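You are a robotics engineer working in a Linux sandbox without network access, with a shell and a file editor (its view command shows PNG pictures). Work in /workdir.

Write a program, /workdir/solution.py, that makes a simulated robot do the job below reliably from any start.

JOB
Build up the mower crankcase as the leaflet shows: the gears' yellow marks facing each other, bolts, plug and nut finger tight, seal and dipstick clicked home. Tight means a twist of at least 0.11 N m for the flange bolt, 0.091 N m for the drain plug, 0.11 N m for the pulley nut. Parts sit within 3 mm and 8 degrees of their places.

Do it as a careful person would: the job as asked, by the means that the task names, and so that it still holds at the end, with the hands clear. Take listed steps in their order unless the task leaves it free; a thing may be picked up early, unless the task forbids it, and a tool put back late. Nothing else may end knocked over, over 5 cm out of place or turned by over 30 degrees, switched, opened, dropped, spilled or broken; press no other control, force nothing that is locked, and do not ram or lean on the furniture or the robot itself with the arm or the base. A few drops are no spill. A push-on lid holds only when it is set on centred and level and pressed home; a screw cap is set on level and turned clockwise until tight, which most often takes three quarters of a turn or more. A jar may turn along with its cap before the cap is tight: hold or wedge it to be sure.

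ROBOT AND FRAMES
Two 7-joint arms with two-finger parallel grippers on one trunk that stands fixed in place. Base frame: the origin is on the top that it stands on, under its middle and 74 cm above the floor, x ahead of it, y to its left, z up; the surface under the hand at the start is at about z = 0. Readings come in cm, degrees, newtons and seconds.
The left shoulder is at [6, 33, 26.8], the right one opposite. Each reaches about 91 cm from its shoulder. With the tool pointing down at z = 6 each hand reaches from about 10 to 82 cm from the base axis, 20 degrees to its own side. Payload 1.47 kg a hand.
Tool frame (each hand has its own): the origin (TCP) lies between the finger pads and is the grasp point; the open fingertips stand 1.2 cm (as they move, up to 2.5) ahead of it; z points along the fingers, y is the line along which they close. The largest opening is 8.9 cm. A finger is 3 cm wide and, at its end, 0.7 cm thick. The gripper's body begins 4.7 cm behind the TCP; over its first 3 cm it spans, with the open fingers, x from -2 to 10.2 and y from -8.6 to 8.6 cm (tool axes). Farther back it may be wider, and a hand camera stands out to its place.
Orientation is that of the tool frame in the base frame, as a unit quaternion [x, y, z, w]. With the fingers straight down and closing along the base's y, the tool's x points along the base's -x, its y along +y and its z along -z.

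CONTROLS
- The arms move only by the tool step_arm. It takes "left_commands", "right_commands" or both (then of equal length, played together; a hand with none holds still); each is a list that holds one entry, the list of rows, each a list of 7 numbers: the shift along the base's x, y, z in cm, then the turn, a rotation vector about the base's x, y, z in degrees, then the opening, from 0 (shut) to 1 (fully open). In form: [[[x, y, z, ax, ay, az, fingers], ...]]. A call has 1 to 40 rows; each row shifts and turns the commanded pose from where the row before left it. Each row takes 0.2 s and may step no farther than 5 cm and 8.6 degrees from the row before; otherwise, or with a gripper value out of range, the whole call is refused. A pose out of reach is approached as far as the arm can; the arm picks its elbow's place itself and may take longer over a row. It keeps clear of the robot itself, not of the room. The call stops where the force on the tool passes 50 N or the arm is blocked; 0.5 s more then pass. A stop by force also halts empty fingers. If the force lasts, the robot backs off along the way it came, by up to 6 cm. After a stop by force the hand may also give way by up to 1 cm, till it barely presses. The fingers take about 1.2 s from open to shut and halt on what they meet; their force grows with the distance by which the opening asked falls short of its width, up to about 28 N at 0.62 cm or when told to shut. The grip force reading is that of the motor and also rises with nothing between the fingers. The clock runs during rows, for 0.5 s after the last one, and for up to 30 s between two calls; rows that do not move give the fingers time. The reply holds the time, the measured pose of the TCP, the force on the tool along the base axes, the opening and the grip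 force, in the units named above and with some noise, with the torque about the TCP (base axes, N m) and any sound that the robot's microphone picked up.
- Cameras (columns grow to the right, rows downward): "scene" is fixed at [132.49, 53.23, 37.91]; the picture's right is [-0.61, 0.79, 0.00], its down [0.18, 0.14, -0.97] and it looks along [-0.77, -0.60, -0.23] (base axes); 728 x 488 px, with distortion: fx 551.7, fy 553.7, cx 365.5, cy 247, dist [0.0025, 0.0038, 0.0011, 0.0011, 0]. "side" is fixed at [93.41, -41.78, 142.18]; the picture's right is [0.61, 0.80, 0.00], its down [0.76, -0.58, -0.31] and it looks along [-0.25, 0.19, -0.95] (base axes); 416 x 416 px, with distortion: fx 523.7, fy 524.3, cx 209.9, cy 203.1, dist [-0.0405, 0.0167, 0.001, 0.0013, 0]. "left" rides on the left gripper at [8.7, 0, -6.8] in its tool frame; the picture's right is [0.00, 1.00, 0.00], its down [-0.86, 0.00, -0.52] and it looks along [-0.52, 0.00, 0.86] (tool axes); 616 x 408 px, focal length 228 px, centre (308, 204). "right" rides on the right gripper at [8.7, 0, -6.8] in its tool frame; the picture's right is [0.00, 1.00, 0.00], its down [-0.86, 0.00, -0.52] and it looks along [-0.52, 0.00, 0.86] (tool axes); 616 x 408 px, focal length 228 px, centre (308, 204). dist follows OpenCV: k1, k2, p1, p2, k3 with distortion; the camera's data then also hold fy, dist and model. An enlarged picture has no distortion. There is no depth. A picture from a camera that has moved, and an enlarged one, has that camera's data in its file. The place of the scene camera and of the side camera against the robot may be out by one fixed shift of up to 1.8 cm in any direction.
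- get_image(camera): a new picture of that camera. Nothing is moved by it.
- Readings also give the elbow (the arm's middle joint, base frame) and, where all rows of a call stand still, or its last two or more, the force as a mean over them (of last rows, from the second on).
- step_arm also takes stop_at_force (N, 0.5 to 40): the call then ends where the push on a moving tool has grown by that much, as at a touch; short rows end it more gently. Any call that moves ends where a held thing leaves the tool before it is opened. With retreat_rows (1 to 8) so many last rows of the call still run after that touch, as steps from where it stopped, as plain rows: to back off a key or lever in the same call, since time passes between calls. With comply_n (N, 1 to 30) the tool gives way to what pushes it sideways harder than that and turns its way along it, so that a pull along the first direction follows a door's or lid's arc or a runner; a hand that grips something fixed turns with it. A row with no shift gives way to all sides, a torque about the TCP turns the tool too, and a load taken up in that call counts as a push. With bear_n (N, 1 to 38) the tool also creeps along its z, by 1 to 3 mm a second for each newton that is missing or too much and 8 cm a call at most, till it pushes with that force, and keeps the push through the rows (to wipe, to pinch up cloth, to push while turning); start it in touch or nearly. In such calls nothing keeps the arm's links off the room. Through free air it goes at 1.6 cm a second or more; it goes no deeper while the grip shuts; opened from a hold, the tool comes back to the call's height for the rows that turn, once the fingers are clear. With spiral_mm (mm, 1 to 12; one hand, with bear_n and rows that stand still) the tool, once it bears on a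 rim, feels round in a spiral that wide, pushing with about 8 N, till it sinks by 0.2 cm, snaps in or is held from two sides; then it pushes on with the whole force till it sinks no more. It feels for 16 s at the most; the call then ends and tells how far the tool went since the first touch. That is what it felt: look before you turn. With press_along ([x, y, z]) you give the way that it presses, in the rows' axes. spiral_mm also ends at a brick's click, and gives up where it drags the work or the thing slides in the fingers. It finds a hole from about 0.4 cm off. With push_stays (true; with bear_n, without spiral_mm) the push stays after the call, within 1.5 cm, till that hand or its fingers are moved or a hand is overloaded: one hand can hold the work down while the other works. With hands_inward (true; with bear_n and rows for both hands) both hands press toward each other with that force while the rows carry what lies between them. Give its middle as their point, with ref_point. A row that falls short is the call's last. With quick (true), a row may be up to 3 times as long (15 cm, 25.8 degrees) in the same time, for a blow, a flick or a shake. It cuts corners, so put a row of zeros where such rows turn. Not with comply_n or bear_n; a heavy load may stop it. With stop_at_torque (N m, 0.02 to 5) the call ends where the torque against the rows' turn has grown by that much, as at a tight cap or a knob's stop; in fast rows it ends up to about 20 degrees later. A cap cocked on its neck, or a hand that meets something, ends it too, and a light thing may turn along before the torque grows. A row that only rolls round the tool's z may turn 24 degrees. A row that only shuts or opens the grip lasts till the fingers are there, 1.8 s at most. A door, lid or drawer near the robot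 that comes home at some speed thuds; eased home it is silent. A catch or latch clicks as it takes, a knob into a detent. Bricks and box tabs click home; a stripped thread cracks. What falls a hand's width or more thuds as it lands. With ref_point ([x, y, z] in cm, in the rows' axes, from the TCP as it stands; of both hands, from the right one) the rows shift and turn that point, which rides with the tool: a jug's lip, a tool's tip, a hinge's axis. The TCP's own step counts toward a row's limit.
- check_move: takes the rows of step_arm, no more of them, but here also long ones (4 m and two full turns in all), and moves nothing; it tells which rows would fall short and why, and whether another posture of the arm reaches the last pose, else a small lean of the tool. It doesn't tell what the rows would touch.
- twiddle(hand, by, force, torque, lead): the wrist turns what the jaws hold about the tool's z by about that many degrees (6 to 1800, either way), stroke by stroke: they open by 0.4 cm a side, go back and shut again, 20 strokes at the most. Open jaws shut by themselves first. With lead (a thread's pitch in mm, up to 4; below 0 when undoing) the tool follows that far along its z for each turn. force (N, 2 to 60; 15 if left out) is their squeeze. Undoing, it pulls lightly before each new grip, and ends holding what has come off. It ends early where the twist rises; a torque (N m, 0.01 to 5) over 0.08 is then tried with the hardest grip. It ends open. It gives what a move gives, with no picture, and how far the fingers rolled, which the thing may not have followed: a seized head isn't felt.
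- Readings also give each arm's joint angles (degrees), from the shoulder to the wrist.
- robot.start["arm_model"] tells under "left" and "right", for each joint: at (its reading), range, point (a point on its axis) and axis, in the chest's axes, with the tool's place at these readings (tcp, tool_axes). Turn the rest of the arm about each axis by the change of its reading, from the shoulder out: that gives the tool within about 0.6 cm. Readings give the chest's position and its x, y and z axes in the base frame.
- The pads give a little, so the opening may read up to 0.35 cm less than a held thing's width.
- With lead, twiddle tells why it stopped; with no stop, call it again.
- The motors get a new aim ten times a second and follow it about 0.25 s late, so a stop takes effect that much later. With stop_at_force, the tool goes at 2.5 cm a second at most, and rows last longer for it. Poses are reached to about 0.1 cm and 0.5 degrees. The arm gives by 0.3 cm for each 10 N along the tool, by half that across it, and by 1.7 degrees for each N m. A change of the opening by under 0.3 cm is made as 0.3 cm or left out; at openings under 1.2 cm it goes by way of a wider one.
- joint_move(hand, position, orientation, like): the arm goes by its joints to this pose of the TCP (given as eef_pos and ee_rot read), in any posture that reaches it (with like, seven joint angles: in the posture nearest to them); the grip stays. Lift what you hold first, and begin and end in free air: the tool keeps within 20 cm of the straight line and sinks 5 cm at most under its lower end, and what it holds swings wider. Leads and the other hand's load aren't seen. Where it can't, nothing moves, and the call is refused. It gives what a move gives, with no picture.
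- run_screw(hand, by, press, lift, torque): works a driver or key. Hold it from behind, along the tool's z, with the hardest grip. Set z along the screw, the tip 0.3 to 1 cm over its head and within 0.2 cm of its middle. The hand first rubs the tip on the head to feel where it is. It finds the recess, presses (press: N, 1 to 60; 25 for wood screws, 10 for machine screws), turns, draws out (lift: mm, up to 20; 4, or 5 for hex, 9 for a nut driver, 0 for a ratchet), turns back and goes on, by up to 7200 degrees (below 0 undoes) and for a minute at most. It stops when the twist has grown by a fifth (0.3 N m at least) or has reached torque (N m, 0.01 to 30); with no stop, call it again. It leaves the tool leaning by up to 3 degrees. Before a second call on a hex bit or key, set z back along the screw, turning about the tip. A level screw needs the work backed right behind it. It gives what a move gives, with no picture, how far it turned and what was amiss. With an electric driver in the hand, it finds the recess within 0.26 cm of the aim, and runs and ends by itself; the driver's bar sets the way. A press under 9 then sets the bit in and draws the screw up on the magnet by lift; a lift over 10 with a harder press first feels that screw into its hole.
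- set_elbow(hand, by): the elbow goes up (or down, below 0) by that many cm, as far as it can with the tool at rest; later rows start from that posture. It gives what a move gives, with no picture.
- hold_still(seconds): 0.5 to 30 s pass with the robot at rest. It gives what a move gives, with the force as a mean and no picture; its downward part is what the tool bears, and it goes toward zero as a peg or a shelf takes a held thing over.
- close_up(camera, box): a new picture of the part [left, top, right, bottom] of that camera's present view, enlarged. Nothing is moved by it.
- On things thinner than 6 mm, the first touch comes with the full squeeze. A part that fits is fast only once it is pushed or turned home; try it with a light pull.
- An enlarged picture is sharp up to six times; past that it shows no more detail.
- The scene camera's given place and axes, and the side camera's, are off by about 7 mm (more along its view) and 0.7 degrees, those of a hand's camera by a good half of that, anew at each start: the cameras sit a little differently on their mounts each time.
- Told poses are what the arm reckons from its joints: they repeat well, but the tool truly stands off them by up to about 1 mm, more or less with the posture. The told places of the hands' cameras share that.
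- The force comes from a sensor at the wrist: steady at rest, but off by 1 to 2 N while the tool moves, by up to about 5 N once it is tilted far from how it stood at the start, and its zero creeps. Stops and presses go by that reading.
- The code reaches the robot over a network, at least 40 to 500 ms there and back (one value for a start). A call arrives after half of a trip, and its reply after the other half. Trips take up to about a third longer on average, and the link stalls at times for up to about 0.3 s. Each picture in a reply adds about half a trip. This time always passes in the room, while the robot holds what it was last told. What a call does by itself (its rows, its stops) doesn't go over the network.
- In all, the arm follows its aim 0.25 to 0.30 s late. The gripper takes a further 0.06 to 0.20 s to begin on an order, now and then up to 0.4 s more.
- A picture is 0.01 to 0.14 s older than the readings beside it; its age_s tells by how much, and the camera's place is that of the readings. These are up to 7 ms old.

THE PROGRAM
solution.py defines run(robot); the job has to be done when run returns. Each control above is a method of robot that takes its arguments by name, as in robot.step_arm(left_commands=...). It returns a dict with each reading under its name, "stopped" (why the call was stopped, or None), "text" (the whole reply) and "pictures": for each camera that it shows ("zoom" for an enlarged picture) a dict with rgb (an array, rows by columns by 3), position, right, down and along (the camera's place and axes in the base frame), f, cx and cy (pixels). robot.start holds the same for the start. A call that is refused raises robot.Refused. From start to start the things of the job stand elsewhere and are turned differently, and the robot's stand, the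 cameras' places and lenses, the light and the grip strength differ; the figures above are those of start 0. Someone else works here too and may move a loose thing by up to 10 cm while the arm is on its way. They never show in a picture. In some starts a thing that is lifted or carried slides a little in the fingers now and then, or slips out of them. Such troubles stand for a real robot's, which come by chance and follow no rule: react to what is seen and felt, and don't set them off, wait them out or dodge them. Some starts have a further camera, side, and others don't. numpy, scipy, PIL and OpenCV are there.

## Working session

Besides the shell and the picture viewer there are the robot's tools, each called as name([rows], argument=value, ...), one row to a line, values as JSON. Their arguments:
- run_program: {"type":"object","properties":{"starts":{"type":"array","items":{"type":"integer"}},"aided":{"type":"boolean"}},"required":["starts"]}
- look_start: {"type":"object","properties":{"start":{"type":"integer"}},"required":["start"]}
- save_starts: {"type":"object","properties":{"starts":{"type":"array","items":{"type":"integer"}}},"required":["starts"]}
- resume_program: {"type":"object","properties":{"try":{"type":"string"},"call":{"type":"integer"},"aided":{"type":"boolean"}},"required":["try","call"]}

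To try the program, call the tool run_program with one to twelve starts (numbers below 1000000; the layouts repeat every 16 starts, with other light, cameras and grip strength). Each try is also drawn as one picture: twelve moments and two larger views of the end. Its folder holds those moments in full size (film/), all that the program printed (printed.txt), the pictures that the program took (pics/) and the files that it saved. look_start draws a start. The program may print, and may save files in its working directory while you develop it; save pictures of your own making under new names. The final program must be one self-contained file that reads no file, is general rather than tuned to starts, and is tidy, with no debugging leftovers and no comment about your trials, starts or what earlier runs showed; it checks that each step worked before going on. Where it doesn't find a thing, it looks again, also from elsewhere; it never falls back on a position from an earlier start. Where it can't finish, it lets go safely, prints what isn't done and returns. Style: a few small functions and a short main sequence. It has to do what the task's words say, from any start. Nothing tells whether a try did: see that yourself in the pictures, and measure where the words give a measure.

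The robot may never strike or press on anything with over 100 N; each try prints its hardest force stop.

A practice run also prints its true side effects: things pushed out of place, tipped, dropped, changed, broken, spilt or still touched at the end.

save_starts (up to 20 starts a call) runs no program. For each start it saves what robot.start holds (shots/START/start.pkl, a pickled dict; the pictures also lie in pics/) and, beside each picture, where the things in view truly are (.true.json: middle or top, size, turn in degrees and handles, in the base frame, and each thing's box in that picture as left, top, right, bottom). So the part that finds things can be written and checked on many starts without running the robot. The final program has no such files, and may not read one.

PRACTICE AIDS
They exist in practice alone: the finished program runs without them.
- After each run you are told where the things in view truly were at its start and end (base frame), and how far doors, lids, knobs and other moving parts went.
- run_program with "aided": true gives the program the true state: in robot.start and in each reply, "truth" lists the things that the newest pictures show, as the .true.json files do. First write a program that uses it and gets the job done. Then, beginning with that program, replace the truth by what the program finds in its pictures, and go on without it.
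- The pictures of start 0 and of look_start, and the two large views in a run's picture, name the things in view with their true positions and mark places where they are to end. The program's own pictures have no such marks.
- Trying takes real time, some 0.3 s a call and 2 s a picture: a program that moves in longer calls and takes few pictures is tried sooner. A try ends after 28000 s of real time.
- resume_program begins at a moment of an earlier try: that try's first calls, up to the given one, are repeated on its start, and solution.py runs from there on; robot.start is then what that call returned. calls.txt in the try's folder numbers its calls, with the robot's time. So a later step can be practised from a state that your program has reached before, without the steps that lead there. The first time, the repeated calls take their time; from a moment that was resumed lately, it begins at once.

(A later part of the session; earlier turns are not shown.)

```bash
cd /workdir; diff solution.py /tmp/final_040.py && echo same; cat runs/041_start113/printed.txt; wc -l runs/041_start113/calls.txt; tail -330 runs/041_start113/calls.txt | awk '{printf "%s:%s:%s  ", $1,$2,$4} NR%8==0{print ""}'; cat /tmp/lst.py; wc -l src/*
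```

```text
same
the fingers have no room at the dowel; trying again
the drain plug slipped out of the fingers; trying again
the drain plug slipped out of the fingers; trying again
the drain plug slipped out of the fingers; trying again
the drain plug slipped out of the fingers; trying again
the drain plug slipped out of the fingers; trying again
the drain plug slipped out of the fingers; trying again
Stopped: the drain plug could not be built in. Not done: drain plug, pulley, pulley washer, nut
1522 runs/041_start113/calls.txt
1193:2442.0:step_arm  1194:2444.4:joint_move  1195:2445.5:step_arm  1196:2445.7:close_up  1197:2448.4:step_arm  1198:2450.1:step_arm  1199:2451.8:step_arm  1200:2453.7:step_arm  
1201:2454.7:step_arm  1202:2457.7:joint_move  1203:2459.6:step_arm  1204:2462.5:joint_move  1205:2464.4:step_arm  1206:2464.6:close_up  1207:2466.4:step_arm  1208:2467.5:step_arm  
1209:2467.7:close_up  1210:2469.3:joint_move  1211:2470.4:step_arm  1212:2470.6:close_up  1213:2471.9:step_arm  1214:2474.1:joint_move  1215:2475.2:step_arm  1216:2475.4:close_up  
1217:2477.1:joint_move  1218:2478.2:step_arm  1219:2478.4:close_up  1220:2480.1:joint_move  1221:2481.3:step_arm  1222:2481.4:close_up  1223:2483.6:joint_move  1224:2484.7:step_arm  
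1225:2484.9:close_up  1226:2487.4:joint_move  1227:2489.3:step_arm  1228:2489.5:close_up  1229:2491.0:step_arm  1230:2492.1:step_arm  1231:2494.4:joint_move  1232:2495.5:step_arm  
1233:2495.7:close_up  1234:2498.0:joint_move  1235:2499.9:step_arm  1236:2500.1:close_up  1237:2501.9:joint_move  1238:2503.0:step_arm  1239:2503.2:close_up  1240:2505.1:joint_move  
1241:2506.2:step_arm  1242:2506.4:close_up  1243:2511.5:joint_move  1244:2512.6:step_arm  1245:2514.7:joint_move  1246:2515.8:step_arm  1247:2516.0:close_up  1248:2517.6:joint_move  
1249:2518.7:step_arm  1250:2518.8:close_up  1251:2528.6:step_arm  1252:2529.9:step_arm  1253:2531.0:step_arm  1254:2531.2:close_up  1255:2533.8:step_arm  1256:2535.4:step_arm  
1257:2536.8:step_arm  1258:2538.7:step_arm  1259:2540.4:step_arm  1260:2542.3:joint_move  1261:2543.4:step_arm  1262:2543.6:close_up  1263:2545.4:step_arm  1264:2546.6:step_arm  
1265:2546.7:close_up  1266:2548.4:joint_move  1267:2549.5:step_arm  1268:2549.7:close_up  1269:2551.0:step_arm  1270:2552.6:joint_move  1271:2553.7:step_arm  1272:2553.9:close_up  
1273:2556.4:joint_move  1274:2558.3:step_arm  1275:2558.4:close_up  1276:2560.2:joint_move  1277:2561.3:step_arm  1278:2561.5:close_up  1279:2563.7:joint_move  1280:2564.8:step_arm  
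1281:2565.0:close_up  1282:2566.8:joint_move  1283:2567.9:step_arm  1284:2568.1:close_up  1285:2569.6:step_arm  1286:2570.7:step_arm  1287:2573.6:joint_move  1288:2575.5:step_arm  
1289:2575.7:close_up  1290:2578.1:joint_move  1291:2580.0:step_arm  1292:2580.2:close_up  1293:2582.7:joint_move  1294:2584.6:step_arm  1295:2584.8:close_up  1296:2586.6:joint_move  
1297:2587.7:step_arm  1298:2587.9:close_up  1299:2593.3:joint_move  1300:2594.4:step_arm  1301:2596.3:joint_move  1302:2597.4:step_arm  1303:2597.6:close_up  1304:2599.2:joint_move  
1305:2600.3:step_arm  1306:2600.5:close_up  1307:2610.0:step_arm  1308:2611.9:joint_move  1309:2613.1:step_arm  1310:2615.3:joint_move  1311:2616.4:step_arm  1312:2616.6:close_up  
1313:2619.3:step_arm  1314:2620.8:step_arm  1315:2622.3:step_arm  1316:2624.2:step_arm  1317:2625.2:step_arm  1318:2627.4:joint_move  1319:2628.5:step_arm  1320:2630.8:joint_move  
1321:2632.0:step_arm  1322:2632.1:close_up  1323:2634.0:step_arm  1324:2635.1:step_arm  1325:2635.3:close_up  1326:2636.8:joint_move  1327:2637.9:step_arm  1328:2638.1:close_up  
1329:2639.4:step_arm  1330:2641.0:joint_move  1331:2642.1:step_arm  1332:2642.3:close_up  1333:2644.8:joint_move  1334:2646.7:step_arm  1335:2646.9:close_up  1336:2648.6:joint_move  
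1337:2649.7:step_arm  1338:2649.9:close_up  1339:2652.1:joint_move  1340:2653.2:step_arm  1341:2653.4:close_up  1342:2655.1:joint_move  1343:2656.2:step_arm  1344:2656.4:close_up  
1345:2657.9:step_arm  1346:2659.0:step_arm  1347:2661.3:joint_move  1348:2662.4:step_arm  1349:2662.6:close_up  1350:2665.0:joint_move  1351:2666.1:step_arm  1352:2666.3:close_up  
1353:2668.2:joint_move  1354:2669.3:step_arm  1355:2669.5:close_up  1356:2671.4:joint_move  1357:2672.5:step_arm  1358:2672.7:close_up  1359:2677.4:joint_move  1360:2678.5:step_arm  
1361:2680.6:joint_move  1362:2681.7:step_arm  1363:2681.9:close_up  1364:2683.4:joint_move  1365:2684.6:step_arm  1366:2684.7:close_up  1367:2694.6:step_arm  1368:2697.0:joint_move  
1369:2698.1:step_arm  1370:2698.3:close_up  1371:2701.0:step_arm  1372:2702.5:step_arm  1373:2704.1:step_arm  1374:2706.0:step_arm  1375:2707.3:step_arm  1376:2710.2:joint_move  
1377:2711.3:step_arm  1378:2711.4:close_up  1379:2713.3:step_arm  1380:2714.4:step_arm  1381:2714.6:close_up  1382:2716.1:joint_move  1383:2717.2:step_arm  1384:2717.4:close_up  
1385:2718.7:step_arm  1386:2720.1:joint_move  1387:2721.3:step_arm  1388:2721.4:close_up  1389:2723.9:joint_move  1390:2725.8:step_arm  1391:2726.0:close_up  1392:2727.7:joint_move  
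1393:2728.8:step_arm  1394:2729.0:close_up  1395:2731.2:joint_move  1396:2732.3:step_arm  1397:2732.5:close_up  1398:2734.4:joint_move  1399:2735.5:step_arm  1400:2735.7:close_up  
1401:2737.3:step_arm  1402:2738.4:step_arm  1403:2741.3:joint_move  1404:2743.2:step_arm  1405:2743.4:close_up  1406:2745.8:joint_move  1407:2747.7:step_arm  1408:2747.9:close_up  
1409:2749.7:joint_move  1410:2750.8:step_arm  1411:2750.9:close_up  1412:2752.7:joint_move  1413:2753.8:step_arm  1414:2754.0:close_up  1415:2758.8:joint_move  1416:2760.0:step_arm  
1417:2761.9:joint_move  1418:2763.0:step_arm  1419:2763.2:close_up  1420:2764.8:joint_move  1421:2765.9:step_arm  1422:2766.0:close_up  1423:2775.6:step_arm  1424:2777.4:joint_move  
1425:2778.6:step_arm  1426:2778.8:close_up  1427:2781.4:step_arm  1428:2782.7:step_arm  1429:2784.1:step_arm  1430:2786.0:step_arm  1431:2787.5:step_arm  1432:2789.7:joint_move  
1433:2790.8:step_arm  1434:2791.0:close_up  1435:2792.8:step_arm  1436:2793.9:step_arm  1437:2794.1:close_up  1438:2795.6:joint_move  1439:2796.8:step_arm  1440:2796.9:close_up  
1441:2799.1:step_arm  1442:2801.7:joint_move  1443:2803.6:step_arm  1444:2806.7:joint_move  1445:2808.5:step_arm  1446:2808.7:close_up  1447:2811.4:step_arm  1448:2823.5:twiddle  
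1449:2824.8:step_arm  1450:2825.9:step_arm  1451:2829.0:joint_move  1452:2830.9:step_arm  1453:2833.0:joint_move  1454:2834.1:step_arm  1455:2834.3:close_up  1456:2835.8:joint_move  
1457:2836.9:step_arm  1458:2837.1:close_up  1459:2839.0:step_arm  1460:2841.9:joint_move  1461:2843.0:step_arm  1462:2843.2:close_up  1463:2845.8:step_arm  1464:2857.9:twiddle  
1465:2859.3:step_arm  1466:2860.9:joint_move  1467:2862.0:step_arm  1468:2862.2:close_up  1469:2863.4:step_arm  1470:2864.5:step_arm  1471:2864.7:close_up  1472:2866.2:step_arm  
1473:2868.5:joint_move  1474:2870.8:joint_move  1475:2871.9:step_arm  1476:2872.1:close_up  1477:2873.9:joint_move  1478:2875.0:step_arm  1479:2875.2:close_up  1480:2876.9:joint_move  
1481:2878.0:step_arm  1482:2878.2:close_up  1483:2880.4:joint_move  1484:2881.5:step_arm  1485:2881.7:close_up  1486:2884.2:joint_move  1487:2886.1:step_arm  1488:2886.3:close_up  
1489:2887.8:step_arm  1490:2888.9:step_arm  1491:2891.9:joint_move  1492:2893.8:step_arm  1493:2894.0:close_up  1494:2895.7:joint_move  1495:2896.8:step_arm  1496:2897.0:close_up  
1497:2899.0:joint_move  1498:2900.1:step_arm  1499:2900.3:close_up  1500:2902.2:joint_move  1501:2903.3:step_arm  1502:2903.5:close_up  1503:2909.3:joint_move  1504:2911.2:step_arm  
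1505:2913.3:joint_move  1506:2914.4:step_arm  1507:2914.6:close_up  1508:2916.2:joint_move  1509:2917.3:step_arm  1510:2917.5:close_up  1511:2927.1:step_arm  1512:2929.7:joint_move  
1513:2931.6:step_arm  1514:2934.7:joint_move  1515:2936.6:step_arm  1516:2936.8:close_up  1517:2939.4:step_arm  1518:2941.0:step_arm  1519:2942.5:step_arm  1520:2944.4:step_arm  
1521:2946.8:joint_move  1522:2948.0:step_arm  import sys,glob,json,os,numpy as np
def load(run):
    calls=[l.split() for l in open(f'/workdir/runs/{run}/calls.txt')]
    pics=sorted([p for p in glob.glob(f'/workdir/runs/{run}/pics/*.png') if not os.path.basename(p).startswith('000')],key=lambda p:int(os.path.basename(p).split('_')[0]))
    pc=[c for c in calls if c[3] in('close_up','get_image')]
    return calls,[(int(c[0]),float(c[1]),p,json.load(open(p[:-3]+'json'))) for c,p in zip(pc,pics)]
if __name__=='__main__':
    run,t0,t1=sys.argv[1],float(sys.argv[2]),float(sys.argv[3])
    calls,P=load(run); D={p[0]:p for p in P}; line=''
    for c in calls:
        if t0<=float(c[1])<=t1:
            if int(c[0]) in D:
                n,t,p,j=D[int(c[0])]; print(line); line=''
                print(f"#{n} t={t} {os.path.basename(p)} pos={j['position']} along={np.round(j['along'],2).tolist()}",end=' | ')
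            else: line+=f"{c[0]}{c[3][0]}@{float(c[1]):.0f} "
    print(line)
    81 src/a_geometry.py
   228 src/b_vision.py
   158 src/c_models.py
   274 src/d_search.py
   321 src/e_hand.py
   199 src/f_bench.py
   123 src/g_grasps.py
   262 src/h_handling.py
   120 src/i_gasket.py
   247 src/j_building.py
    96 src/z_main.py
  2109 total
```

View /workdir/runs/041_start113/film.png

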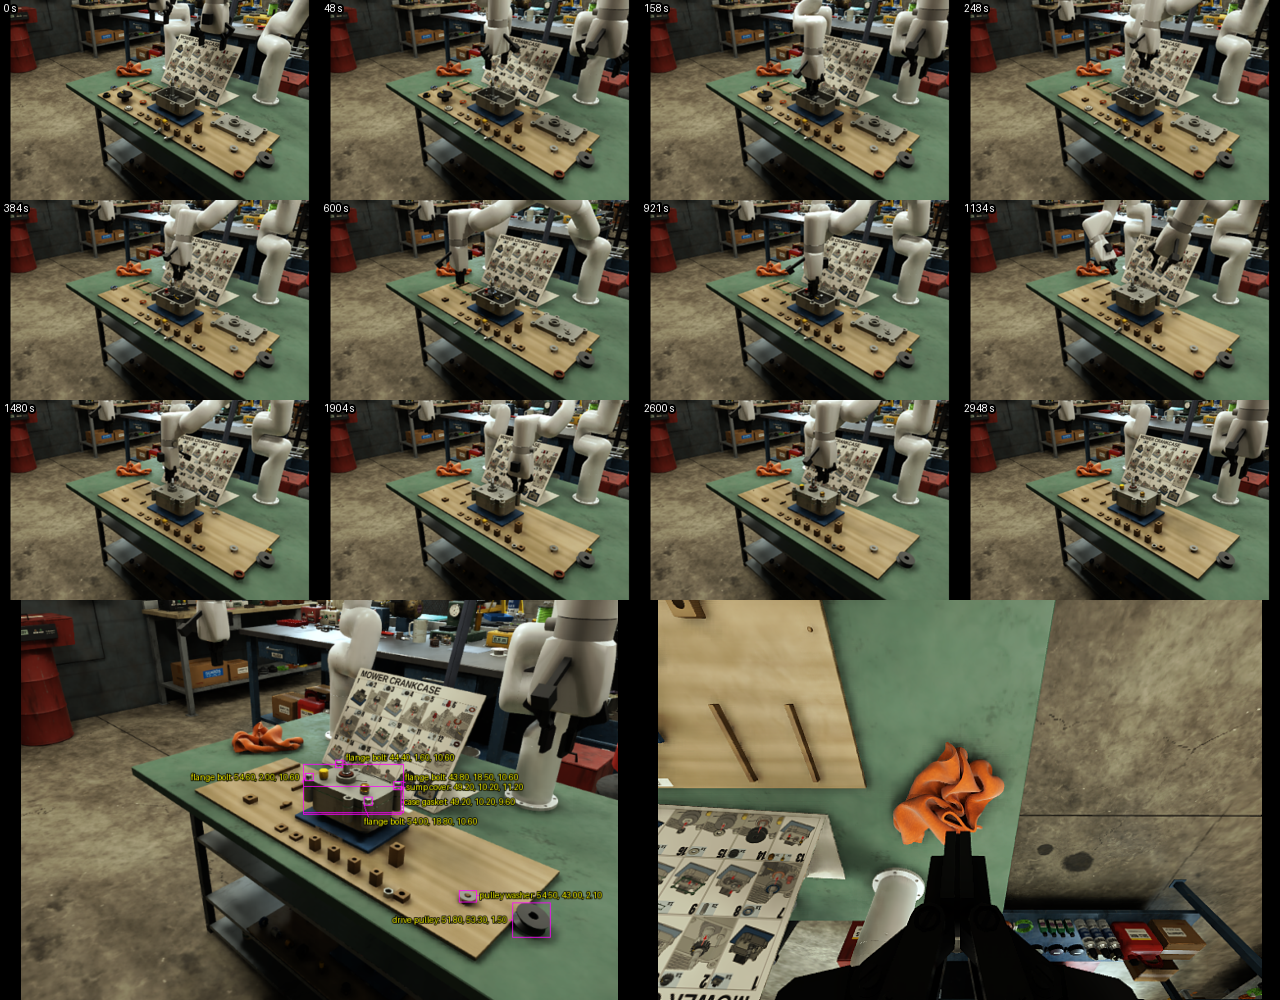

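```bash
cd /workdir; python3 /tmp/lst.py 041_start113 2330 2950 | cut -c1-190
```

```text
1143t@2345 1144t@2369 1145s@2370 1146j@2372 1147s@2373 
#1148 t=2373.4 1217_zoom.png pos=[51.85, 15.58, 26.56] along=[0.18, 0.31, -0.93] | 1149s@2375 1150s@2376 
#1151 t=2376.0 1220_zoom.png pos=[47.23, 7.63, 26.58] along=[0.26, 0.45, -0.86] | 1152s@2378 1153j@2380 1154j@2382 1155s@2383 
#1156 t=2383.6 1225_zoom.png pos=[47.93, 9.97, 38.9] along=[-0.27, 0.0, -0.96] | 1157j@2386 1158s@2387 
#1159 t=2386.8 1228_zoom.png pos=[59.97, 20.87, 40.93] along=[-0.28, 0.0, -0.96] | 1160j@2389 1161s@2390 
#1162 t=2389.9 1231_zoom.png pos=[40.96, 20.91, 40.86] along=[-0.28, 0.0, -0.96] | 1163j@2392 1164s@2393 
#1165 t=2393.4 1234_zoom.png pos=[40.99, 45.0, 40.89] along=[-0.28, -0.0, -0.96] | 1166j@2395 1167s@2396 
#1168 t=2396.4 1237_zoom.png pos=[59.02, 44.98, 40.88] along=[-0.28, -0.0, -0.96] | 1169s@2398 1170s@2399 1171j@2402 1172s@2404 
#1173 t=2404.1 1242_zoom.png pos=[60.12, -0.88, 40.75] along=[-0.28, 0.0, -0.96] | 1174j@2406 1175s@2407 
#1176 t=2407.1 1245_zoom.png pos=[41.13, -0.84, 40.79] along=[-0.28, 0.0, -0.96] | 1177j@2409 1178s@2410 
#1179 t=2410.2 1248_zoom.png pos=[41.11, -24.89, 40.79] along=[-0.28, 0.0, -0.96] | 1180j@2412 1181s@2413 
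#1182 t=2413.4 1251_zoom.png pos=[59.1, -24.89, 40.77] along=[-0.28, 0.0, -0.96] | 1183j@2419 1184s@2421 1185j@2423 1186s@2424 
#1187 t=2424.6 1256_zoom.png pos=[50.48, 15.4, 27.4] along=[-0.36, 0.0, -0.93] | 1188j@2426 1189s@2427 
#1190 t=2427.4 1259_zoom.png pos=[59.67, 15.42, 27.39] along=[-0.52, -0.0, -0.86] | 1191s@2438 1192j@2440 1193s@2442 1194j@2444 1195s@2446 
#1196 t=2445.7 1265_zoom.png pos=[57.22, 21.78, 25.37] along=[-0.36, -0.37, -0.86] | 1197s@2448 1198s@2450 1199s@2452 1200s@2454 1201s@2455 1202j@2458 1203s@2460 1204j@2462 1205s@2464 
#1206 t=2464.6 1275_zoom.png pos=[47.94, 9.97, 38.87] along=[-0.28, 0.0, -0.96] | 1207s@2466 1208s@2468 
#1209 t=2467.7 1278_zoom.png pos=[51.02, 15.14, 26.49] along=[-0.36, 0.0, -0.93] | 1210j@2469 1211s@2470 
#1212 t=2470.6 1282_zoom.png pos=[60.17, 15.11, 26.55] along=[-0.52, -0.0, -0.86] | 1213s@2472 1214j@2474 1215s@2475 
#1216 t=2475.4 1286_zoom.png pos=[47.95, 9.93, 38.88] along=[-0.28, 0.0, -0.96] | 1217j@2477 1218s@2478 
#1219 t=2478.4 1289_zoom.png pos=[60.06, 20.93, 40.87] along=[-0.28, 0.0, -0.96] | 1220j@2480 1221s@2481 
#1222 t=2481.4 1292_zoom.png pos=[41.03, 20.93, 40.89] along=[-0.28, 0.0, -0.96] | 1223j@2484 1224s@2485 
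#1225 t=2484.9 1295_zoom.png pos=[41.04, 45.0, 40.86] along=[-0.28, -0.0, -0.96] | 1226j@2487 1227s@2489 
#1228 t=2489.5 1298_zoom.png pos=[58.89, 45.01, 40.87] along=[-0.28, -0.0, -0.96] | 1229s@2491 1230s@2492 1231j@2494 1232s@2496 
#1233 t=2495.7 1303_zoom.png pos=[60.17, -0.85, 40.76] along=[-0.28, 0.0, -0.96] | 1234j@2498 1235s@2500 
#1236 t=2500.1 1306_zoom.png pos=[41.11, -0.86, 40.76] along=[-0.28, 0.0, -0.96] | 1237j@2502 1238s@2503 
#1239 t=2503.2 1309_zoom.png pos=[41.12, -24.89, 40.77] along=[-0.28, -0.0, -0.96] | 1240j@2505 1241s@2506 
#1242 t=2506.4 1312_zoom.png pos=[59.12, -24.91, 40.75] along=[-0.28, -0.0, -0.96] | 1243j@2512 1244s@2513 1245j@2515 1246s@2516 
#1247 t=2516.0 1317_zoom.png pos=[50.59, 15.43, 27.35] along=[-0.36, -0.0, -0.93] | 1248j@2518 1249s@2519 
#1250 t=2518.8 1320_zoom.png pos=[59.77, 15.48, 27.37] along=[-0.52, 0.0, -0.86] | 1251s@2529 1252s@2530 1253s@2531 
#1254 t=2531.2 1324_zoom.png pos=[59.21, 12.84, 25.44] along=[-0.49, 0.16, -0.86] | 1255s@2534 1256s@2535 1257s@2537 1258s@2539 1259s@2540 1260j@2542 1261s@2543 
#1262 t=2543.6 1332_zoom.png pos=[47.93, 9.91, 38.88] along=[-0.28, 0.0, -0.96] | 1263s@2545 1264s@2547 
#1265 t=2546.7 1335_zoom.png pos=[51.06, 15.12, 26.54] along=[-0.36, 0.0, -0.93] | 1266j@2548 1267s@2550 
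#1268 t=2549.7 1338_zoom.png pos=[60.18, 15.09, 26.57] along=[-0.52, 0.0, -0.86] | 1269s@2551 1270j@2553 1271s@2554 
#1272 t=2553.9 1342_zoom.png pos=[47.91, 9.95, 38.88] along=[-0.28, 0.0, -0.96] | 1273j@2556 1274s@2558 
#1275 t=2558.4 1345_zoom.png pos=[59.94, 20.95, 40.88] along=[-0.28, -0.0, -0.96] | 1276j@2560 1277s@2561 
#1278 t=2561.5 1348_zoom.png pos=[40.91, 20.99, 40.83] along=[-0.28, -0.0, -0.96] | 1279j@2564 1280s@2565 
#1281 t=2565.0 1351_zoom.png pos=[41.03, 44.94, 40.85] along=[-0.28, 0.0, -0.96] | 1282j@2567 1283s@2568 
#1284 t=2568.1 1354_zoom.png pos=[58.97, 44.95, 40.85] along=[-0.28, 0.0, -0.96] | 1285s@2570 1286s@2571 1287j@2574 1288s@2576 
#1289 t=2575.7 1359_zoom.png pos=[60.11, -0.8, 40.81] along=[-0.28, -0.0, -0.96] | 1290j@2578 1291s@2580 
#1292 t=2580.2 1362_zoom.png pos=[41.2, -0.87, 40.75] along=[-0.28, 0.0, -0.96] | 1293j@2583 1294s@2585 
#1295 t=2584.8 1365_zoom.png pos=[41.18, -24.94, 40.73] along=[-0.28, 0.0, -0.96] | 1296j@2587 1297s@2588 
#1298 t=2587.9 1368_zoom.png pos=[59.14, -24.86, 40.8] along=[-0.28, 0.0, -0.96] | 1299j@2593 1300s@2594 1301j@2596 1302s@2597 
#1303 t=2597.6 1373_zoom.png pos=[50.43, 15.45, 27.4] along=[-0.36, 0.0, -0.93] | 1304j@2599 1305s@2600 
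#1306 t=2600.5 1377_zoom.png pos=[59.66, 15.46, 27.34] along=[-0.52, 0.0, -0.86] | 1307s@2610 1308j@2612 1309s@2613 1310j@2615 1311s@2616 
#1312 t=2616.6 1383_zoom.png pos=[52.94, 23.98, 25.3] along=[-0.11, -0.5, -0.86] | 1313s@2619 1314s@2621 1315s@2622 1316s@2624 1317s@2625 1318j@2627 1319s@2628 1320j@2631 1321s@2632 
#1322 t=2632.1 1393_zoom.png pos=[47.96, 9.93, 38.82] along=[-0.28, 0.0, -0.96] | 1323s@2634 1324s@2635 
#1325 t=2635.3 1396_zoom.png pos=[51.03, 15.12, 26.5] along=[-0.36, 0.0, -0.93] | 1326j@2637 1327s@2638 
#1328 t=2638.1 1399_zoom.png pos=[60.24, 15.14, 26.52] along=[-0.52, -0.0, -0.86] | 1329s@2639 1330j@2641 1331s@2642 
#1332 t=2642.3 1403_zoom.png pos=[47.95, 9.97, 38.86] along=[-0.28, -0.0, -0.96] | 1333j@2645 1334s@2647 
#1335 t=2646.9 1406_zoom.png pos=[60.01, 21.03, 40.8] along=[-0.28, -0.0, -0.96] | 1336j@2649 1337s@2650 
#1338 t=2649.9 1409_zoom.png pos=[40.97, 21.02, 40.85] along=[-0.28, -0.0, -0.96] | 1339j@2652 1340s@2653 
#1341 t=2653.4 1412_zoom.png pos=[40.94, 44.95, 40.83] along=[-0.28, 0.0, -0.96] | 1342j@2655 1343s@2656 
#1344 t=2656.4 1415_zoom.png pos=[59.0, 44.88, 40.84] along=[-0.28, 0.0, -0.96] | 1345s@2658 1346s@2659 1347j@2661 1348s@2662 
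#1349 t=2662.6 1420_zoom.png pos=[60.11, -0.92, 40.8] along=[-0.28, 0.0, -0.96] | 1350j@2665 1351s@2666 
#1352 t=2666.3 1423_zoom.png pos=[41.14, -0.84, 40.76] along=[-0.28, 0.0, -0.96] | 1353j@2668 1354s@2669 
#1355 t=2669.5 1426_zoom.png pos=[41.13, -24.89, 40.77] along=[-0.28, 0.0, -0.96] | 1356j@2671 1357s@2672 
#1358 t=2672.7 1429_zoom.png pos=[59.18, -24.84, 40.75] along=[-0.28, 0.0, -0.96] | 1359j@2677 1360s@2678 1361j@2681 1362s@2682 
#1363 t=2681.9 1434_zoom.png pos=[50.56, 15.46, 27.38] along=[-0.36, -0.0, -0.93] | 1364j@2683 1365s@2685 
#1366 t=2684.7 1437_zoom.png pos=[59.73, 15.48, 27.38] along=[-0.52, -0.0, -0.85] | 1367s@2695 1368j@2697 1369s@2698 
#1370 t=2698.3 1441_zoom.png pos=[52.94, 7.0, 25.42] along=[-0.12, 0.5, -0.86] | 1371s@2701 1372s@2702 1373s@2704 1374s@2706 1375s@2707 1376j@2710 1377s@2711 
#1378 t=2711.4 1449_zoom.png pos=[47.98, 9.95, 38.86] along=[-0.28, 0.0, -0.96] | 1379s@2713 1380s@2714 
#1381 t=2714.6 1452_zoom.png pos=[50.98, 15.13, 26.55] along=[-0.36, 0.0, -0.93] | 1382j@2716 1383s@2717 
#1384 t=2717.4 1455_zoom.png pos=[60.23, 15.12, 26.54] along=[-0.52, 0.0, -0.86] | 1385s@2719 1386j@2720 1387s@2721 
#1388 t=2721.4 1459_zoom.png pos=[47.94, 9.94, 38.81] along=[-0.28, 0.0, -0.96] | 1389j@2724 1390s@2726 
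#1391 t=2726.0 1462_zoom.png pos=[60.0, 20.95, 40.88] along=[-0.28, 0.0, -0.96] | 1392j@2728 1393s@2729 
#1394 t=2729.0 1465_zoom.png pos=[40.98, 20.97, 40.84] along=[-0.28, 0.0, -0.96] | 1395j@2731 1396s@2732 
#1397 t=2732.5 1468_zoom.png pos=[41.0, 44.98, 40.83] along=[-0.28, 0.0, -0.96] | 1398j@2734 1399s@2736 
#1400 t=2735.7 1471_zoom.png pos=[59.0, 44.94, 40.89] along=[-0.28, 0.0, -0.96] | 1401s@2737 1402s@2738 1403j@2741 1404s@2743 
#1405 t=2743.4 1477_zoom.png pos=[60.15, -0.82, 40.78] along=[-0.28, 0.0, -0.96] | 1406j@2746 1407s@2748 
#1408 t=2747.9 1480_zoom.png pos=[41.19, -0.88, 40.76] along=[-0.28, 0.0, -0.96] | 1409j@2750 1410s@2751 
#1411 t=2750.9 1483_zoom.png pos=[41.11, -24.87, 40.75] along=[-0.28, -0.0, -0.96] | 1412j@2753 1413s@2754 
#1414 t=2754.0 1486_zoom.png pos=[59.12, -24.86, 40.75] along=[-0.28, -0.0, -0.96] | 1415j@2759 1416s@2760 1417j@2762 1418s@2763 
#1419 t=2763.2 1491_zoom.png pos=[50.52, 15.39, 27.4] along=[-0.36, 0.0, -0.93] | 1420j@2765 1421s@2766 
#1422 t=2766.0 1494_zoom.png pos=[59.74, 15.48, 27.39] along=[-0.52, -0.0, -0.86] | 1423s@2776 1424j@2777 1425s@2779 
#1426 t=2778.8 1498_zoom.png pos=[57.43, 9.73, 25.41] along=[-0.39, 0.34, -0.85] | 1427s@2781 1428s@2783 1429s@2784 1430s@2786 1431s@2788 1432j@2790 1433s@2791 
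#1434 t=2791.0 1506_zoom.png pos=[47.96, 9.99, 38.83] along=[-0.28, -0.0, -0.96] | 1435s@2793 1436s@2794 
#1437 t=2794.1 1509_zoom.png pos=[50.94, 15.15, 26.6] along=[-0.35, -0.0, -0.93] | 1438j@2796 1439s@2797 
#1440 t=2796.9 1512_zoom.png pos=[60.15, 15.07, 26.57] along=[-0.52, 0.0, -0.86] | 1441s@2799 1442j@2802 1443s@2804 1444j@2807 1445s@2808 
#1446 t=2808.7 1518_zoom.png pos=[58.94, 19.18, 25.7] along=[-0.44, -0.22, -0.87] | 1447s@2811 1448t@2824 1449s@2825 1450s@2826 1451j@2829 1452s@2831 1453j@2833 1454s@2834 
#1455 t=2834.3 1527_zoom.png pos=[51.0, 15.1, 26.51] along=[-0.36, -0.0, -0.93] | 1456j@2836 1457s@2837 
#1458 t=2837.1 1530_zoom.png pos=[60.15, 15.06, 26.54] along=[-0.51, 0.01, -0.86] | 1459s@2839 1460j@2842 1461s@2843 
#1462 t=2843.2 1534_zoom.png pos=[48.03, 7.23, 25.33] along=[0.2, 0.48, -0.85] | 1463s@2846 1464t@2858 1465s@2859 1466j@2861 1467s@2862 
#1468 t=2862.2 1540_zoom.png pos=[51.79, 15.55, 26.56] along=[0.18, 0.31, -0.93] | 1469s@2863 1470s@2864 
#1471 t=2864.7 1543_zoom.png pos=[47.21, 7.66, 26.56] along=[0.26, 0.45, -0.86] | 1472s@2866 1473j@2868 1474j@2871 1475s@2872 
#1476 t=2872.1 1548_zoom.png pos=[47.94, 9.96, 38.83] along=[-0.28, 0.0, -0.96] | 1477j@2874 1478s@2875 
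#1479 t=2875.2 1551_zoom.png pos=[59.91, 20.99, 40.88] along=[-0.28, -0.0, -0.96] | 1480j@2877 1481s@2878 
#1482 t=2878.2 1554_zoom.png pos=[40.94, 20.99, 40.84] along=[-0.28, -0.0, -0.96] | 1483j@2880 1484s@2882 
#1485 t=2881.7 1558_zoom.png pos=[40.97, 45.02, 40.85] along=[-0.28, 0.0, -0.96] | 1486j@2884 1487s@2886 
#1488 t=2886.3 1561_zoom.png pos=[58.96, 44.9, 40.8] along=[-0.28, 0.0, -0.96] | 1489s@2888 1490s@2889 1491j@2892 1492s@2894 
#1493 t=2894.0 1566_zoom.png pos=[60.13, -0.88, 40.77] along=[-0.28, 0.01, -0.96] | 1494j@2896 1495s@2897 
#1496 t=2897.0 1569_zoom.png pos=[41.16, -0.88, 40.72] along=[-0.28, 0.0, -0.96] | 1497j@2899 1498s@2900 
#1499 t=2900.3 1572_zoom.png pos=[41.13, -24.89, 40.77] along=[-0.28, -0.0, -0.96] | 1500j@2902 1501s@2903 
#1502 t=2903.5 1575_zoom.png pos=[59.13, -24.85, 40.77] along=[-0.28, -0.0, -0.96] | 1503j@2909 1504s@2911 1505j@2913 1506s@2914 
#1507 t=2914.6 1580_zoom.png pos=[50.56, 15.49, 27.38] along=[-0.36, -0.0, -0.93] | 1508j@2916 1509s@2917 
#1510 t=2917.5 1583_zoom.png pos=[59.75, 15.48, 27.34] along=[-0.52, 0.0, -0.86] | 1511s@2927 1512j@2930 1513s@2932 1514j@2935 1515s@2937 
#1516 t=2936.8 1589_zoom.png pos=[44.54, 21.24, 25.27] along=[0.39, -0.34, -0.86] | 1517s@2939 1518s@2941 1519s@2942 1520s@2944 1521j@2947 1522s@2948 
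```

```bash
cd /workdir; cat src/j_building.py src/z_main.py
```

```text
# ---------------------------------------------------------------- building in

class Seat:
    """Where a part belongs.

    entry: the height at which it starts to meet its mate. top: the height at which it is clear of everything.
    free: the height down to which it goes before it has to be pressed or screwed. lead: its thread's pitch in mm.
    snaps: whether it clicks home. sunk: how much of it is then hard to see. yaws: the turns in which it may sit.
    drop: how far it may slide down by itself where the hand cannot follow.
    """

    def __init__(self, part, place, z, entry, top=None, free=None, lead=0, snaps=False, sunk=0.0,
                 yaws=range(0, 360, 30), drop=0.5):
        self.part, self.place, self.entry, self.top = part, np.array([*place, z]), entry, top or entry
        self.free, self.lead, self.snaps, self.yaws, self.drop = free or z, lead, snaps, yaws, drop
        self.shape = part.shape.upper(sunk - 0.01)
        self.served, self.fast, self.occupant = False, not (lead or snaps), None

    def poses(self, case):
        return [case @ shift(*self.place) @ turn(Z, yaw) for yaw in self.yaws]


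SHAFT_END = CRANK_STEPS[-1][1]
SEATS = [
    Seat(CRANK_GEAR, CRANK, 7.63, 9.4, SHAFT_END, yaws=[0], drop=2),
    Seat(CAMSHAFT, CAM_BORE, 4.95, 6.8, 7.2, sunk=2.7, yaws=[0]),
    Seat(GOVERNOR_GEAR, GOVERNOR_PIN, 7.6, 10.25, yaws=np.arange(0, 360, 22.5)),
    Seat(SPOOL, GOVERNOR_PIN, 9.0, 10.25),
    Seat(THRUST_WASHER, CRANK, 9.43, 13.5, SHAFT_END, drop=1.5),
    Seat(BEARING, CRANK, 9.63, 13.5, SHAFT_END, free=12.95),
    *[Seat(DOWEL, hole, 8.5, RIM, free=8.95, sunk=2.0) for hole in DOWEL_HOLES],
    Seat(GASKET, (0, 0), RIM, 10.9, SHAFT_END, yaws=[0, 180]),
    Seat(COVER, (0, 0), LID, 11.0, SHAFT_END, yaws=[0]),
    *[Seat(BOLT, hole, 8.7, 11.28, free=9.5, lead=1.25, sunk=2.58) for hole in BOLT_HOLES],
    Seat(SEAL, CRANK, 12.13, 13.5, SHAFT_END, free=12.9, snaps=True, sunk=0.65),
    Seat(DIPSTICK, DIPSTICK_HOLE, 7.74, 11.78, free=8.4, snaps=True, sunk=4.04),
    Seat(PLUG, DRAIN_HOLE, 11.13, 12.03, free=11.8, lead=1.25, sunk=0.9),
    Seat(PULLEY, CRANK, 13.5, 15.5, SHAFT_END, yaws=[0]),
    Seat(PULLEY_WASHER, CRANK, 15.5, SHAFT_END, drop=0.8),
    Seat(NUT, CRANK, 15.8, SHAFT_END, free=16.8, lead=1.5)]
TWIST = 0.18


def line_up(bench, hand, seat):
    """Brings the held part to just over its mate; gives the height to which the hand can take it."""
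    _, pose, drop = placing(bench, hand, seat, Grasp(inv(hand.load.pose), hand.gap + 0.2))
    if pose is None:
        raise Failure(f'the {seat.part.name} lies badly in the fingers')
    bench.bring(hand, shift(z=seat.top + 0.9 - pose[2, 3]) @ pose @ inv(hand.load.pose))
    seat.served, hand.snapped = True, False
    measure(hand)
    lowest = max(seat.free, pose[2, 3] + drop)
    pose = bench.sight(hand, pose[:3, 3]) @ inv(hand.case) @ pose
    for height in sorted({seat.top + 0.25, seat.entry + 0.6, seat.entry + 0.2}, reverse=True):
        if lowest < height < hand.held[2, 3] - 0.2:
            hand.feel(shift(z=height - pose[2, 3]) @ pose @ inv(hand.load.pose))
    return lowest


def mesh(hand, seat, lowest):
    """Lifts, turns and lowers a gear whose teeth stand on those of its mate, until they pass between them."""
    for share in (0.2, -0.4, 0.6, -0.8, 0.9):
        if lowest + 0.4 < hand.held[2, 3] < seat.entry - 0.6:
            hand.rise(0.6, 0.3)
            hand.twist(share * seat.part.period)
            hand.sink(hand.held[2, 3] - lowest + 0.1, 5)


def lower(hand, seat, lowest):
    """Takes the held part down, feeling round where it stands on a rim; tells whether it got there."""
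    for force in (5, 6, 12):
        beyond = 0.03 * force if lowest == seat.free else 0
        hand.sink(max(hand.held[2, 3] - lowest, 0) + beyond, force)
        if seat.part in (CAMSHAFT, GOVERNOR_GEAR):
            mesh(hand, seat, lowest)
        if hand.held[2, 3] < lowest + 0.2:
            break
        if force < 7:
            hand.rows([np.zeros(6)] * 3, bear_n=8, spiral_mm=3, press_along=[0, 0, -1])
    measure(hand)
    return hand.held[2, 3] < lowest + 0.25


def screw_in(hand, seat):
    """Turns the part between the fingers until it is tight."""
    for _ in range(4):
        reply = hand.call('twiddle', hand=hand.name, by=1800, force=15, torque=TWIST, lead=seat.lead)
        hand.aim, hand.opening = hand.pose, hand.gap
        seat.fast = 'rose to the torque' in reply['text']
        if seat.fast or reply['stopped']:
            break


def wring(hand):
    """Works a tight part in by twisting it to and fro under a push, which makes the arm give way outwards."""
    for force in (8, 12, 12):
        if hand.pose[2, 3] - fingertip(hand.gap) > RIM + 0.5:
            rows = np.outer([5] * 4 + [-5] * 8 + [5] * 4, [0, 0, 0, 0, 0, 1.0])
            rows[:4, :3] = -0.0025 * force * hand.outward(hand.pose[:3, 3])
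            hand.rows(rows, bear_n=force, press_along=[0, 0, -1], comply_n=2)


def leave(hand, seat):
    """Screws or wrings in the part that is between the fingers, if it needs that, and lets go."""
    hand.load = None
    seat.fast |= seat.snaps and hand.snapped
    if seat.part is DOWEL:
        wring(hand)
    screw_in(hand, seat) if seat.lead else release(hand)
    hand.rise(4)


def deliver(bench, seat):
    """Fetches the part and leaves it in its seat."""
    if seat.part is GASKET:
        return lay_gasket(bench, bench.holder or take_gasket(bench, seat), seat)
    hand = next(filter(None, (fetch(bench, seat) for _ in range(4))), None)
    if hand is None:
        raise Failure(f'the {seat.part.name} lies badly')
    for _ in range(3):
        if lower(hand, seat, line_up(bench, hand, seat)):
            return leave(hand, seat)
        hand.rise(seat.top + 1.5 - hand.held[2, 3], 0.5)
        measure(hand)
    raise Failure(f'the {seat.part.name} does not go in')


def examine(bench, seat):
    """The part as it is seen in its seat, or None."""
    part = seat.part
    hand, views = bench.regard(seat.occupant or Thing(part, seat.poses(bench.case)[0]), 2)
    seen, pose = [], seat.poses(hand.case)[0]
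    leans = [turn(turn(Z, way)[:3, 0], 6) for way in range(0, 360, 60) if part in (DOWEL, SEAL)]
    for height, lean in itertools.product(np.arange(0, seat.entry + 0.4 - pose[2, 3], 0.3), [np.eye(4), *leans]):
        guess = shift(z=height) @ pose @ lean
        found, score = fit(seat.shape, orient(part, guess, views) if part.period == 60 else guess, views,
                           (.05, .05, .15, 2, 2, 3), searches=2)
        found = orient(part, found, views) if part.mark else found
        seen.append(Thing(part, bench.case @ inv(hand.case) @ found, score - 0.02 * height))
    best = max(seen, key=lambda thing: thing.score)
    if best.score < (0.52 if part in SMALL else 0.45):
        return None
    share = colouring(part, seat.shape, hand.case @ inv(bench.case) @ best.pose, views[0])
    return best if part.colour in ('grey', 'steel') or share > (0.7 if part is GASKET else 0.05) else None


def misfit(bench, seat, thing):
    """How far the part is from home, as a share of what is allowed; the turn of a marked gear is judged apart."""
    home = min(seat.poses(bench.case), key=lambda pose: abs(offset(pose, thing.pose)[5]))
    x, y, z = thing.middle - carry(home, seat.part.middle)
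    yaw = offset(home, thing.pose)[5] * (len(seat.yaws) <= 2 and not seat.part.mark)
    return max(np.hypot(x, y) / 0.3, abs(z) / 0.25, abs(yaw) / 8, tilt(thing.pose) / min(8, 12 / seat.part.radius))


# For pressing with the fingertips: the opening and the places on the part's top.
PRESSES = {GOVERNOR_GEAR: (1.2, [(0, 0)]), GASKET: (1.3, DOWEL_HOLES), COVER: (3.4, [CRANK])}


def press(bench, seat, thing, forces):
    """Pushes the part down with the fingertips, leaning the hand where the shaft's end would meet its palm."""
    gap, places = PRESSES.get(seat.part, (2.3 if tuple(seat.place[:2]) == CRANK else 0, [(0, 0)]))
    relief, points = bench.relief(), gripper(gap)
    aside = 0.38 if seat.part is DOWEL else 0  # one fingertip only, since it would wedge between the two
    for place in places:
        top = carry(bench.case, seat.place + [*place, seat.part.height])
        poses = [downward(top, yaw, pitch) @ shift(1.25 * np.sign(pitch), aside, -fingertip(gap))
                 for yaw in range(0, 360, 30) for pitch in (0, 34)]
        options = [(strain(hand, pose) + 0.02 * (180 - tilt(pose)), hand, pose) for pose in poses
                   if relief.clearance(shift(z=0.15) @ pose, points) > 0 for hand in bench.hands]
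        cost, hand, pose = min(options, key=lambda option: option[0], default=(np.inf, None, None))
        if cost == np.inf:
            raise Failure(f'there is no room to press the {seat.part.name}')
        pose, above = hand.case @ inv(bench.case) @ pose, thing.points[:, 2].max() - top[2] + 1
        hand.grip(gap)
        bench.bring(hand, shift(z=max(above, seat.top + 1 - top[2])) @ pose)
        hand.feel(shift(z=above - 0.7) @ pose)
        hand.snapped = False
        for force in forces:
            if not hand.snapped:
                hand.push(np.clip(hand.pose[2, 3] - pose[2, 3], 0, above), force)
                hand.go(shift(z=hand.pose[2, 3] - pose[2, 3] + 0.4) @ pose, 0.5)
        seat.fast |= seat.snaps and (hand.snapped or max(forces) > 40)
        hand.rise(max(4, seat.top + 1 - top[2]))


def regrip(bench, seat, thing):
    """Brings open fingers round the part in its seat once more; gives their hand."""
    for _, hand, grasp, opening in pick_options(bench, thing, top_grasps(seat.part)):
        bench.tried.append(thing.pose @ grasp.tool)
        hand.grip(opening)
        bench.bring(hand, thing.pose @ grasp.tool @ shift(z=-3.5))
        reach_for(hand, Thing(seat.part, bench.sight(hand, thing.middle) @ inv(bench.case) @ thing.pose), grasp)
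        return hand
    raise Failure(f'the fingers have no room at the {seat.part.name}')


def lean_of(bench, seat, thing):
    """The level step from over the seat to the part's top."""
    return (carry(thing.pose, seat.part.height * Z) - carry(bench.case, seat.place)) * [1, 1, 0]


def straighten(bench, seat, thing):
    """Stands a leaning dowel upright, so that gasket and cover pass over it."""
    hand = regrip(bench, seat, thing)
    hand.grip(0)
    goal = nudge(hand.pose, np.r_[-1.8 * lean_of(bench, seat, thing), np.degrees(np.cross(thing.pose[:3, 2], Z))])
    for _ in range(2):
        hand.feel(goal, 0.1, 15)
    release(hand)
    hand.rise(4)


def retime(bench, seat, cam, limit):
    """Whether the yellow marks face each other; if they do not, the camshaft is meshed anew and turned."""
    crank = examine(bench, SEATS[0])
    if crank is None:
        raise Failure('the crank gear is not seen in its place')
    crank_yaw, cam_yaw = (offset(bench.case, gear.pose)[5] for gear in (crank, cam))
    if max(abs(crank_yaw), abs(cam_yaw)) < limit:
        return True
    hand = regrip(bench, seat, cam)
    close_on(hand, Thing(CAMSHAFT, hand.case @ inv(bench.case) @ cam.pose), HANDLES[CAMSHAFT][0])
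    skipped = round((crank_yaw + 2 * cam_yaw) / CRANK_GEAR.period)
    if skipped:
        hand.rise(1.2, 0.3)
        hand.twist(-skipped * CAMSHAFT.period)
        lower(hand, seat, seat.free)
    hand.twist(wrap(crank_yaw + 2 * cam_yaw, CRANK_GEAR.period) / 4 - offset(hand.case, hand.held)[5])
    leave(hand, seat)
    return False


def mend(bench, seat, thing, count):
    """Goes on with a part that is in its seat but not home, harder each time; in the end it is to be put in anew."""
    if seat.lead:
        leave(regrip(bench, seat, thing), seat)
    elif seat.snaps or seat.part is DOWEL:
        press(bench, seat, thing, (40, 40, 55) if count else (40, 40))
    elif seat.part is BEARING:
        press(bench, seat, thing, (40, 55) if count > 1 else (40,))
    elif count % 3 < 2:
        press(bench, seat, thing, (15,) if count % 3 else (8,))
    else:
        seat.served = False
        bench.loose.append(thing)


# ---------------------------------------------------------------- the job

TROUBLES = Failure, ValueError, cv2.error  # the last two arise where a picture shows too little to work on


def recover(bench):
    """After a failure: both hands draw back, and what they hold is laid down, except for the gasket."""
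    for hand in sorted(bench.hands, key=lambda hand: hand.load is not None):
        hand.aim = hand.pose
        if hand.gap < 0.08:
            hand.load = None
        elif hand.load is None and hand.opening < hand.gap - 0.08:
            release(hand)
        if hand.pose[2, 3] < 24:
            hand.move(shift(z=4) @ hand.aim if hand.load or tilt(hand.aim) > 150 else hand.aim @ shift(z=-4), 1.0)
    for hand in bench.hands:
        if hand.load and hand.load.part is not GASKET:
            lay_down(bench, hand)


def trace(bench, seat, in_seat):
    """Looks for a lost part on the case and on the board; in_seat tells whether it may have fallen into place."""
    seat.part.tumble()
    thing = bench.fallen(seat.part)
    away = norm((thing.middle - carry(bench.case, seat.place))[:2]) if thing else np.inf
    seat.served = in_seat and away < 0.5 + seat.part.radius
    if not seat.served:
        bench.loose += filter(None, [thing])
        bench.survey()


def check(bench, seat, count):
    """Looks at the part in its seat, which has been done count times before; mends it unless it is home."""
    thing = examine(bench, seat)
    if thing is None:
        return trace(bench, seat, False)
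    bench.loose = [other for other in bench.loose if not other.same(thing)]
    share = 0.7 if count < 2 else 1
    if seat.part is DOWEL and norm(lean_of(bench, seat, thing)) > 0.13 + 0.025 * count:
        return straighten(bench, seat, thing)
    if not (seat.fast and misfit(bench, seat, thing) < share):
        return mend(bench, seat, thing, count)
    return thing if seat.part is not CAMSHAFT or retime(bench, seat, thing, 8 * share) else None


def install(bench, seat):
    """Builds one part in and goes on with it until it is seen to be home."""
    bench.built = [thing for thing in bench.built if thing is not seat.occupant]
    trouble, counts, seat.occupant, bench.before = None, itertools.count(), None, None
    for attempt in range(14):
        try:
            if trouble:
                recover(bench)
            if bench.before is None:
                bench.memorise()
            elif isinstance(trouble, Slip) or trouble and attempt % 3 == 2 and not (seat.served or bench.holder):
                trace(bench, seat, True)
            trouble = None
            if not seat.served:
                deliver(bench, seat)
            seat.occupant = check(bench, seat, next(counts))
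            if seat.occupant:
                return bench.built.append(seat.occupant)
        except TROUBLES as failure:
            trouble, seat.served = failure, seat.served and not bench.holder
            print(f'{failure}; trying again')
    raise Failure(f'the {seat.part.name} could not be built in')


def retire(bench):
    """Sets down whatever is still held and takes both hands away."""
    with contextlib.suppress(*TROUBLES):
        recover(bench)
    for hand in bench.hands:
        with contextlib.suppress(*TROUBLES):
            if hand.load:
                hand.sink(hand.pose[2, 3])
                release(hand)
                hand.back_off(4)
            bench.park(hand)


def run(robot):
    bench = Bench(robot)
    try:
        bench.get_bearings()
        bench.survey()
        for seat in SEATS:
            install(bench, seat)
            if seat.part is GOVERNOR_GEAR:  # meshing it may have turned the marked gears
                install(bench, SEATS[1])
    except TROUBLES as failure:
        print(f'Stopped: {failure}. Not done:', ', '.join(seat.part.name for seat in SEATS if not seat.occupant))
    retire(bench)
```

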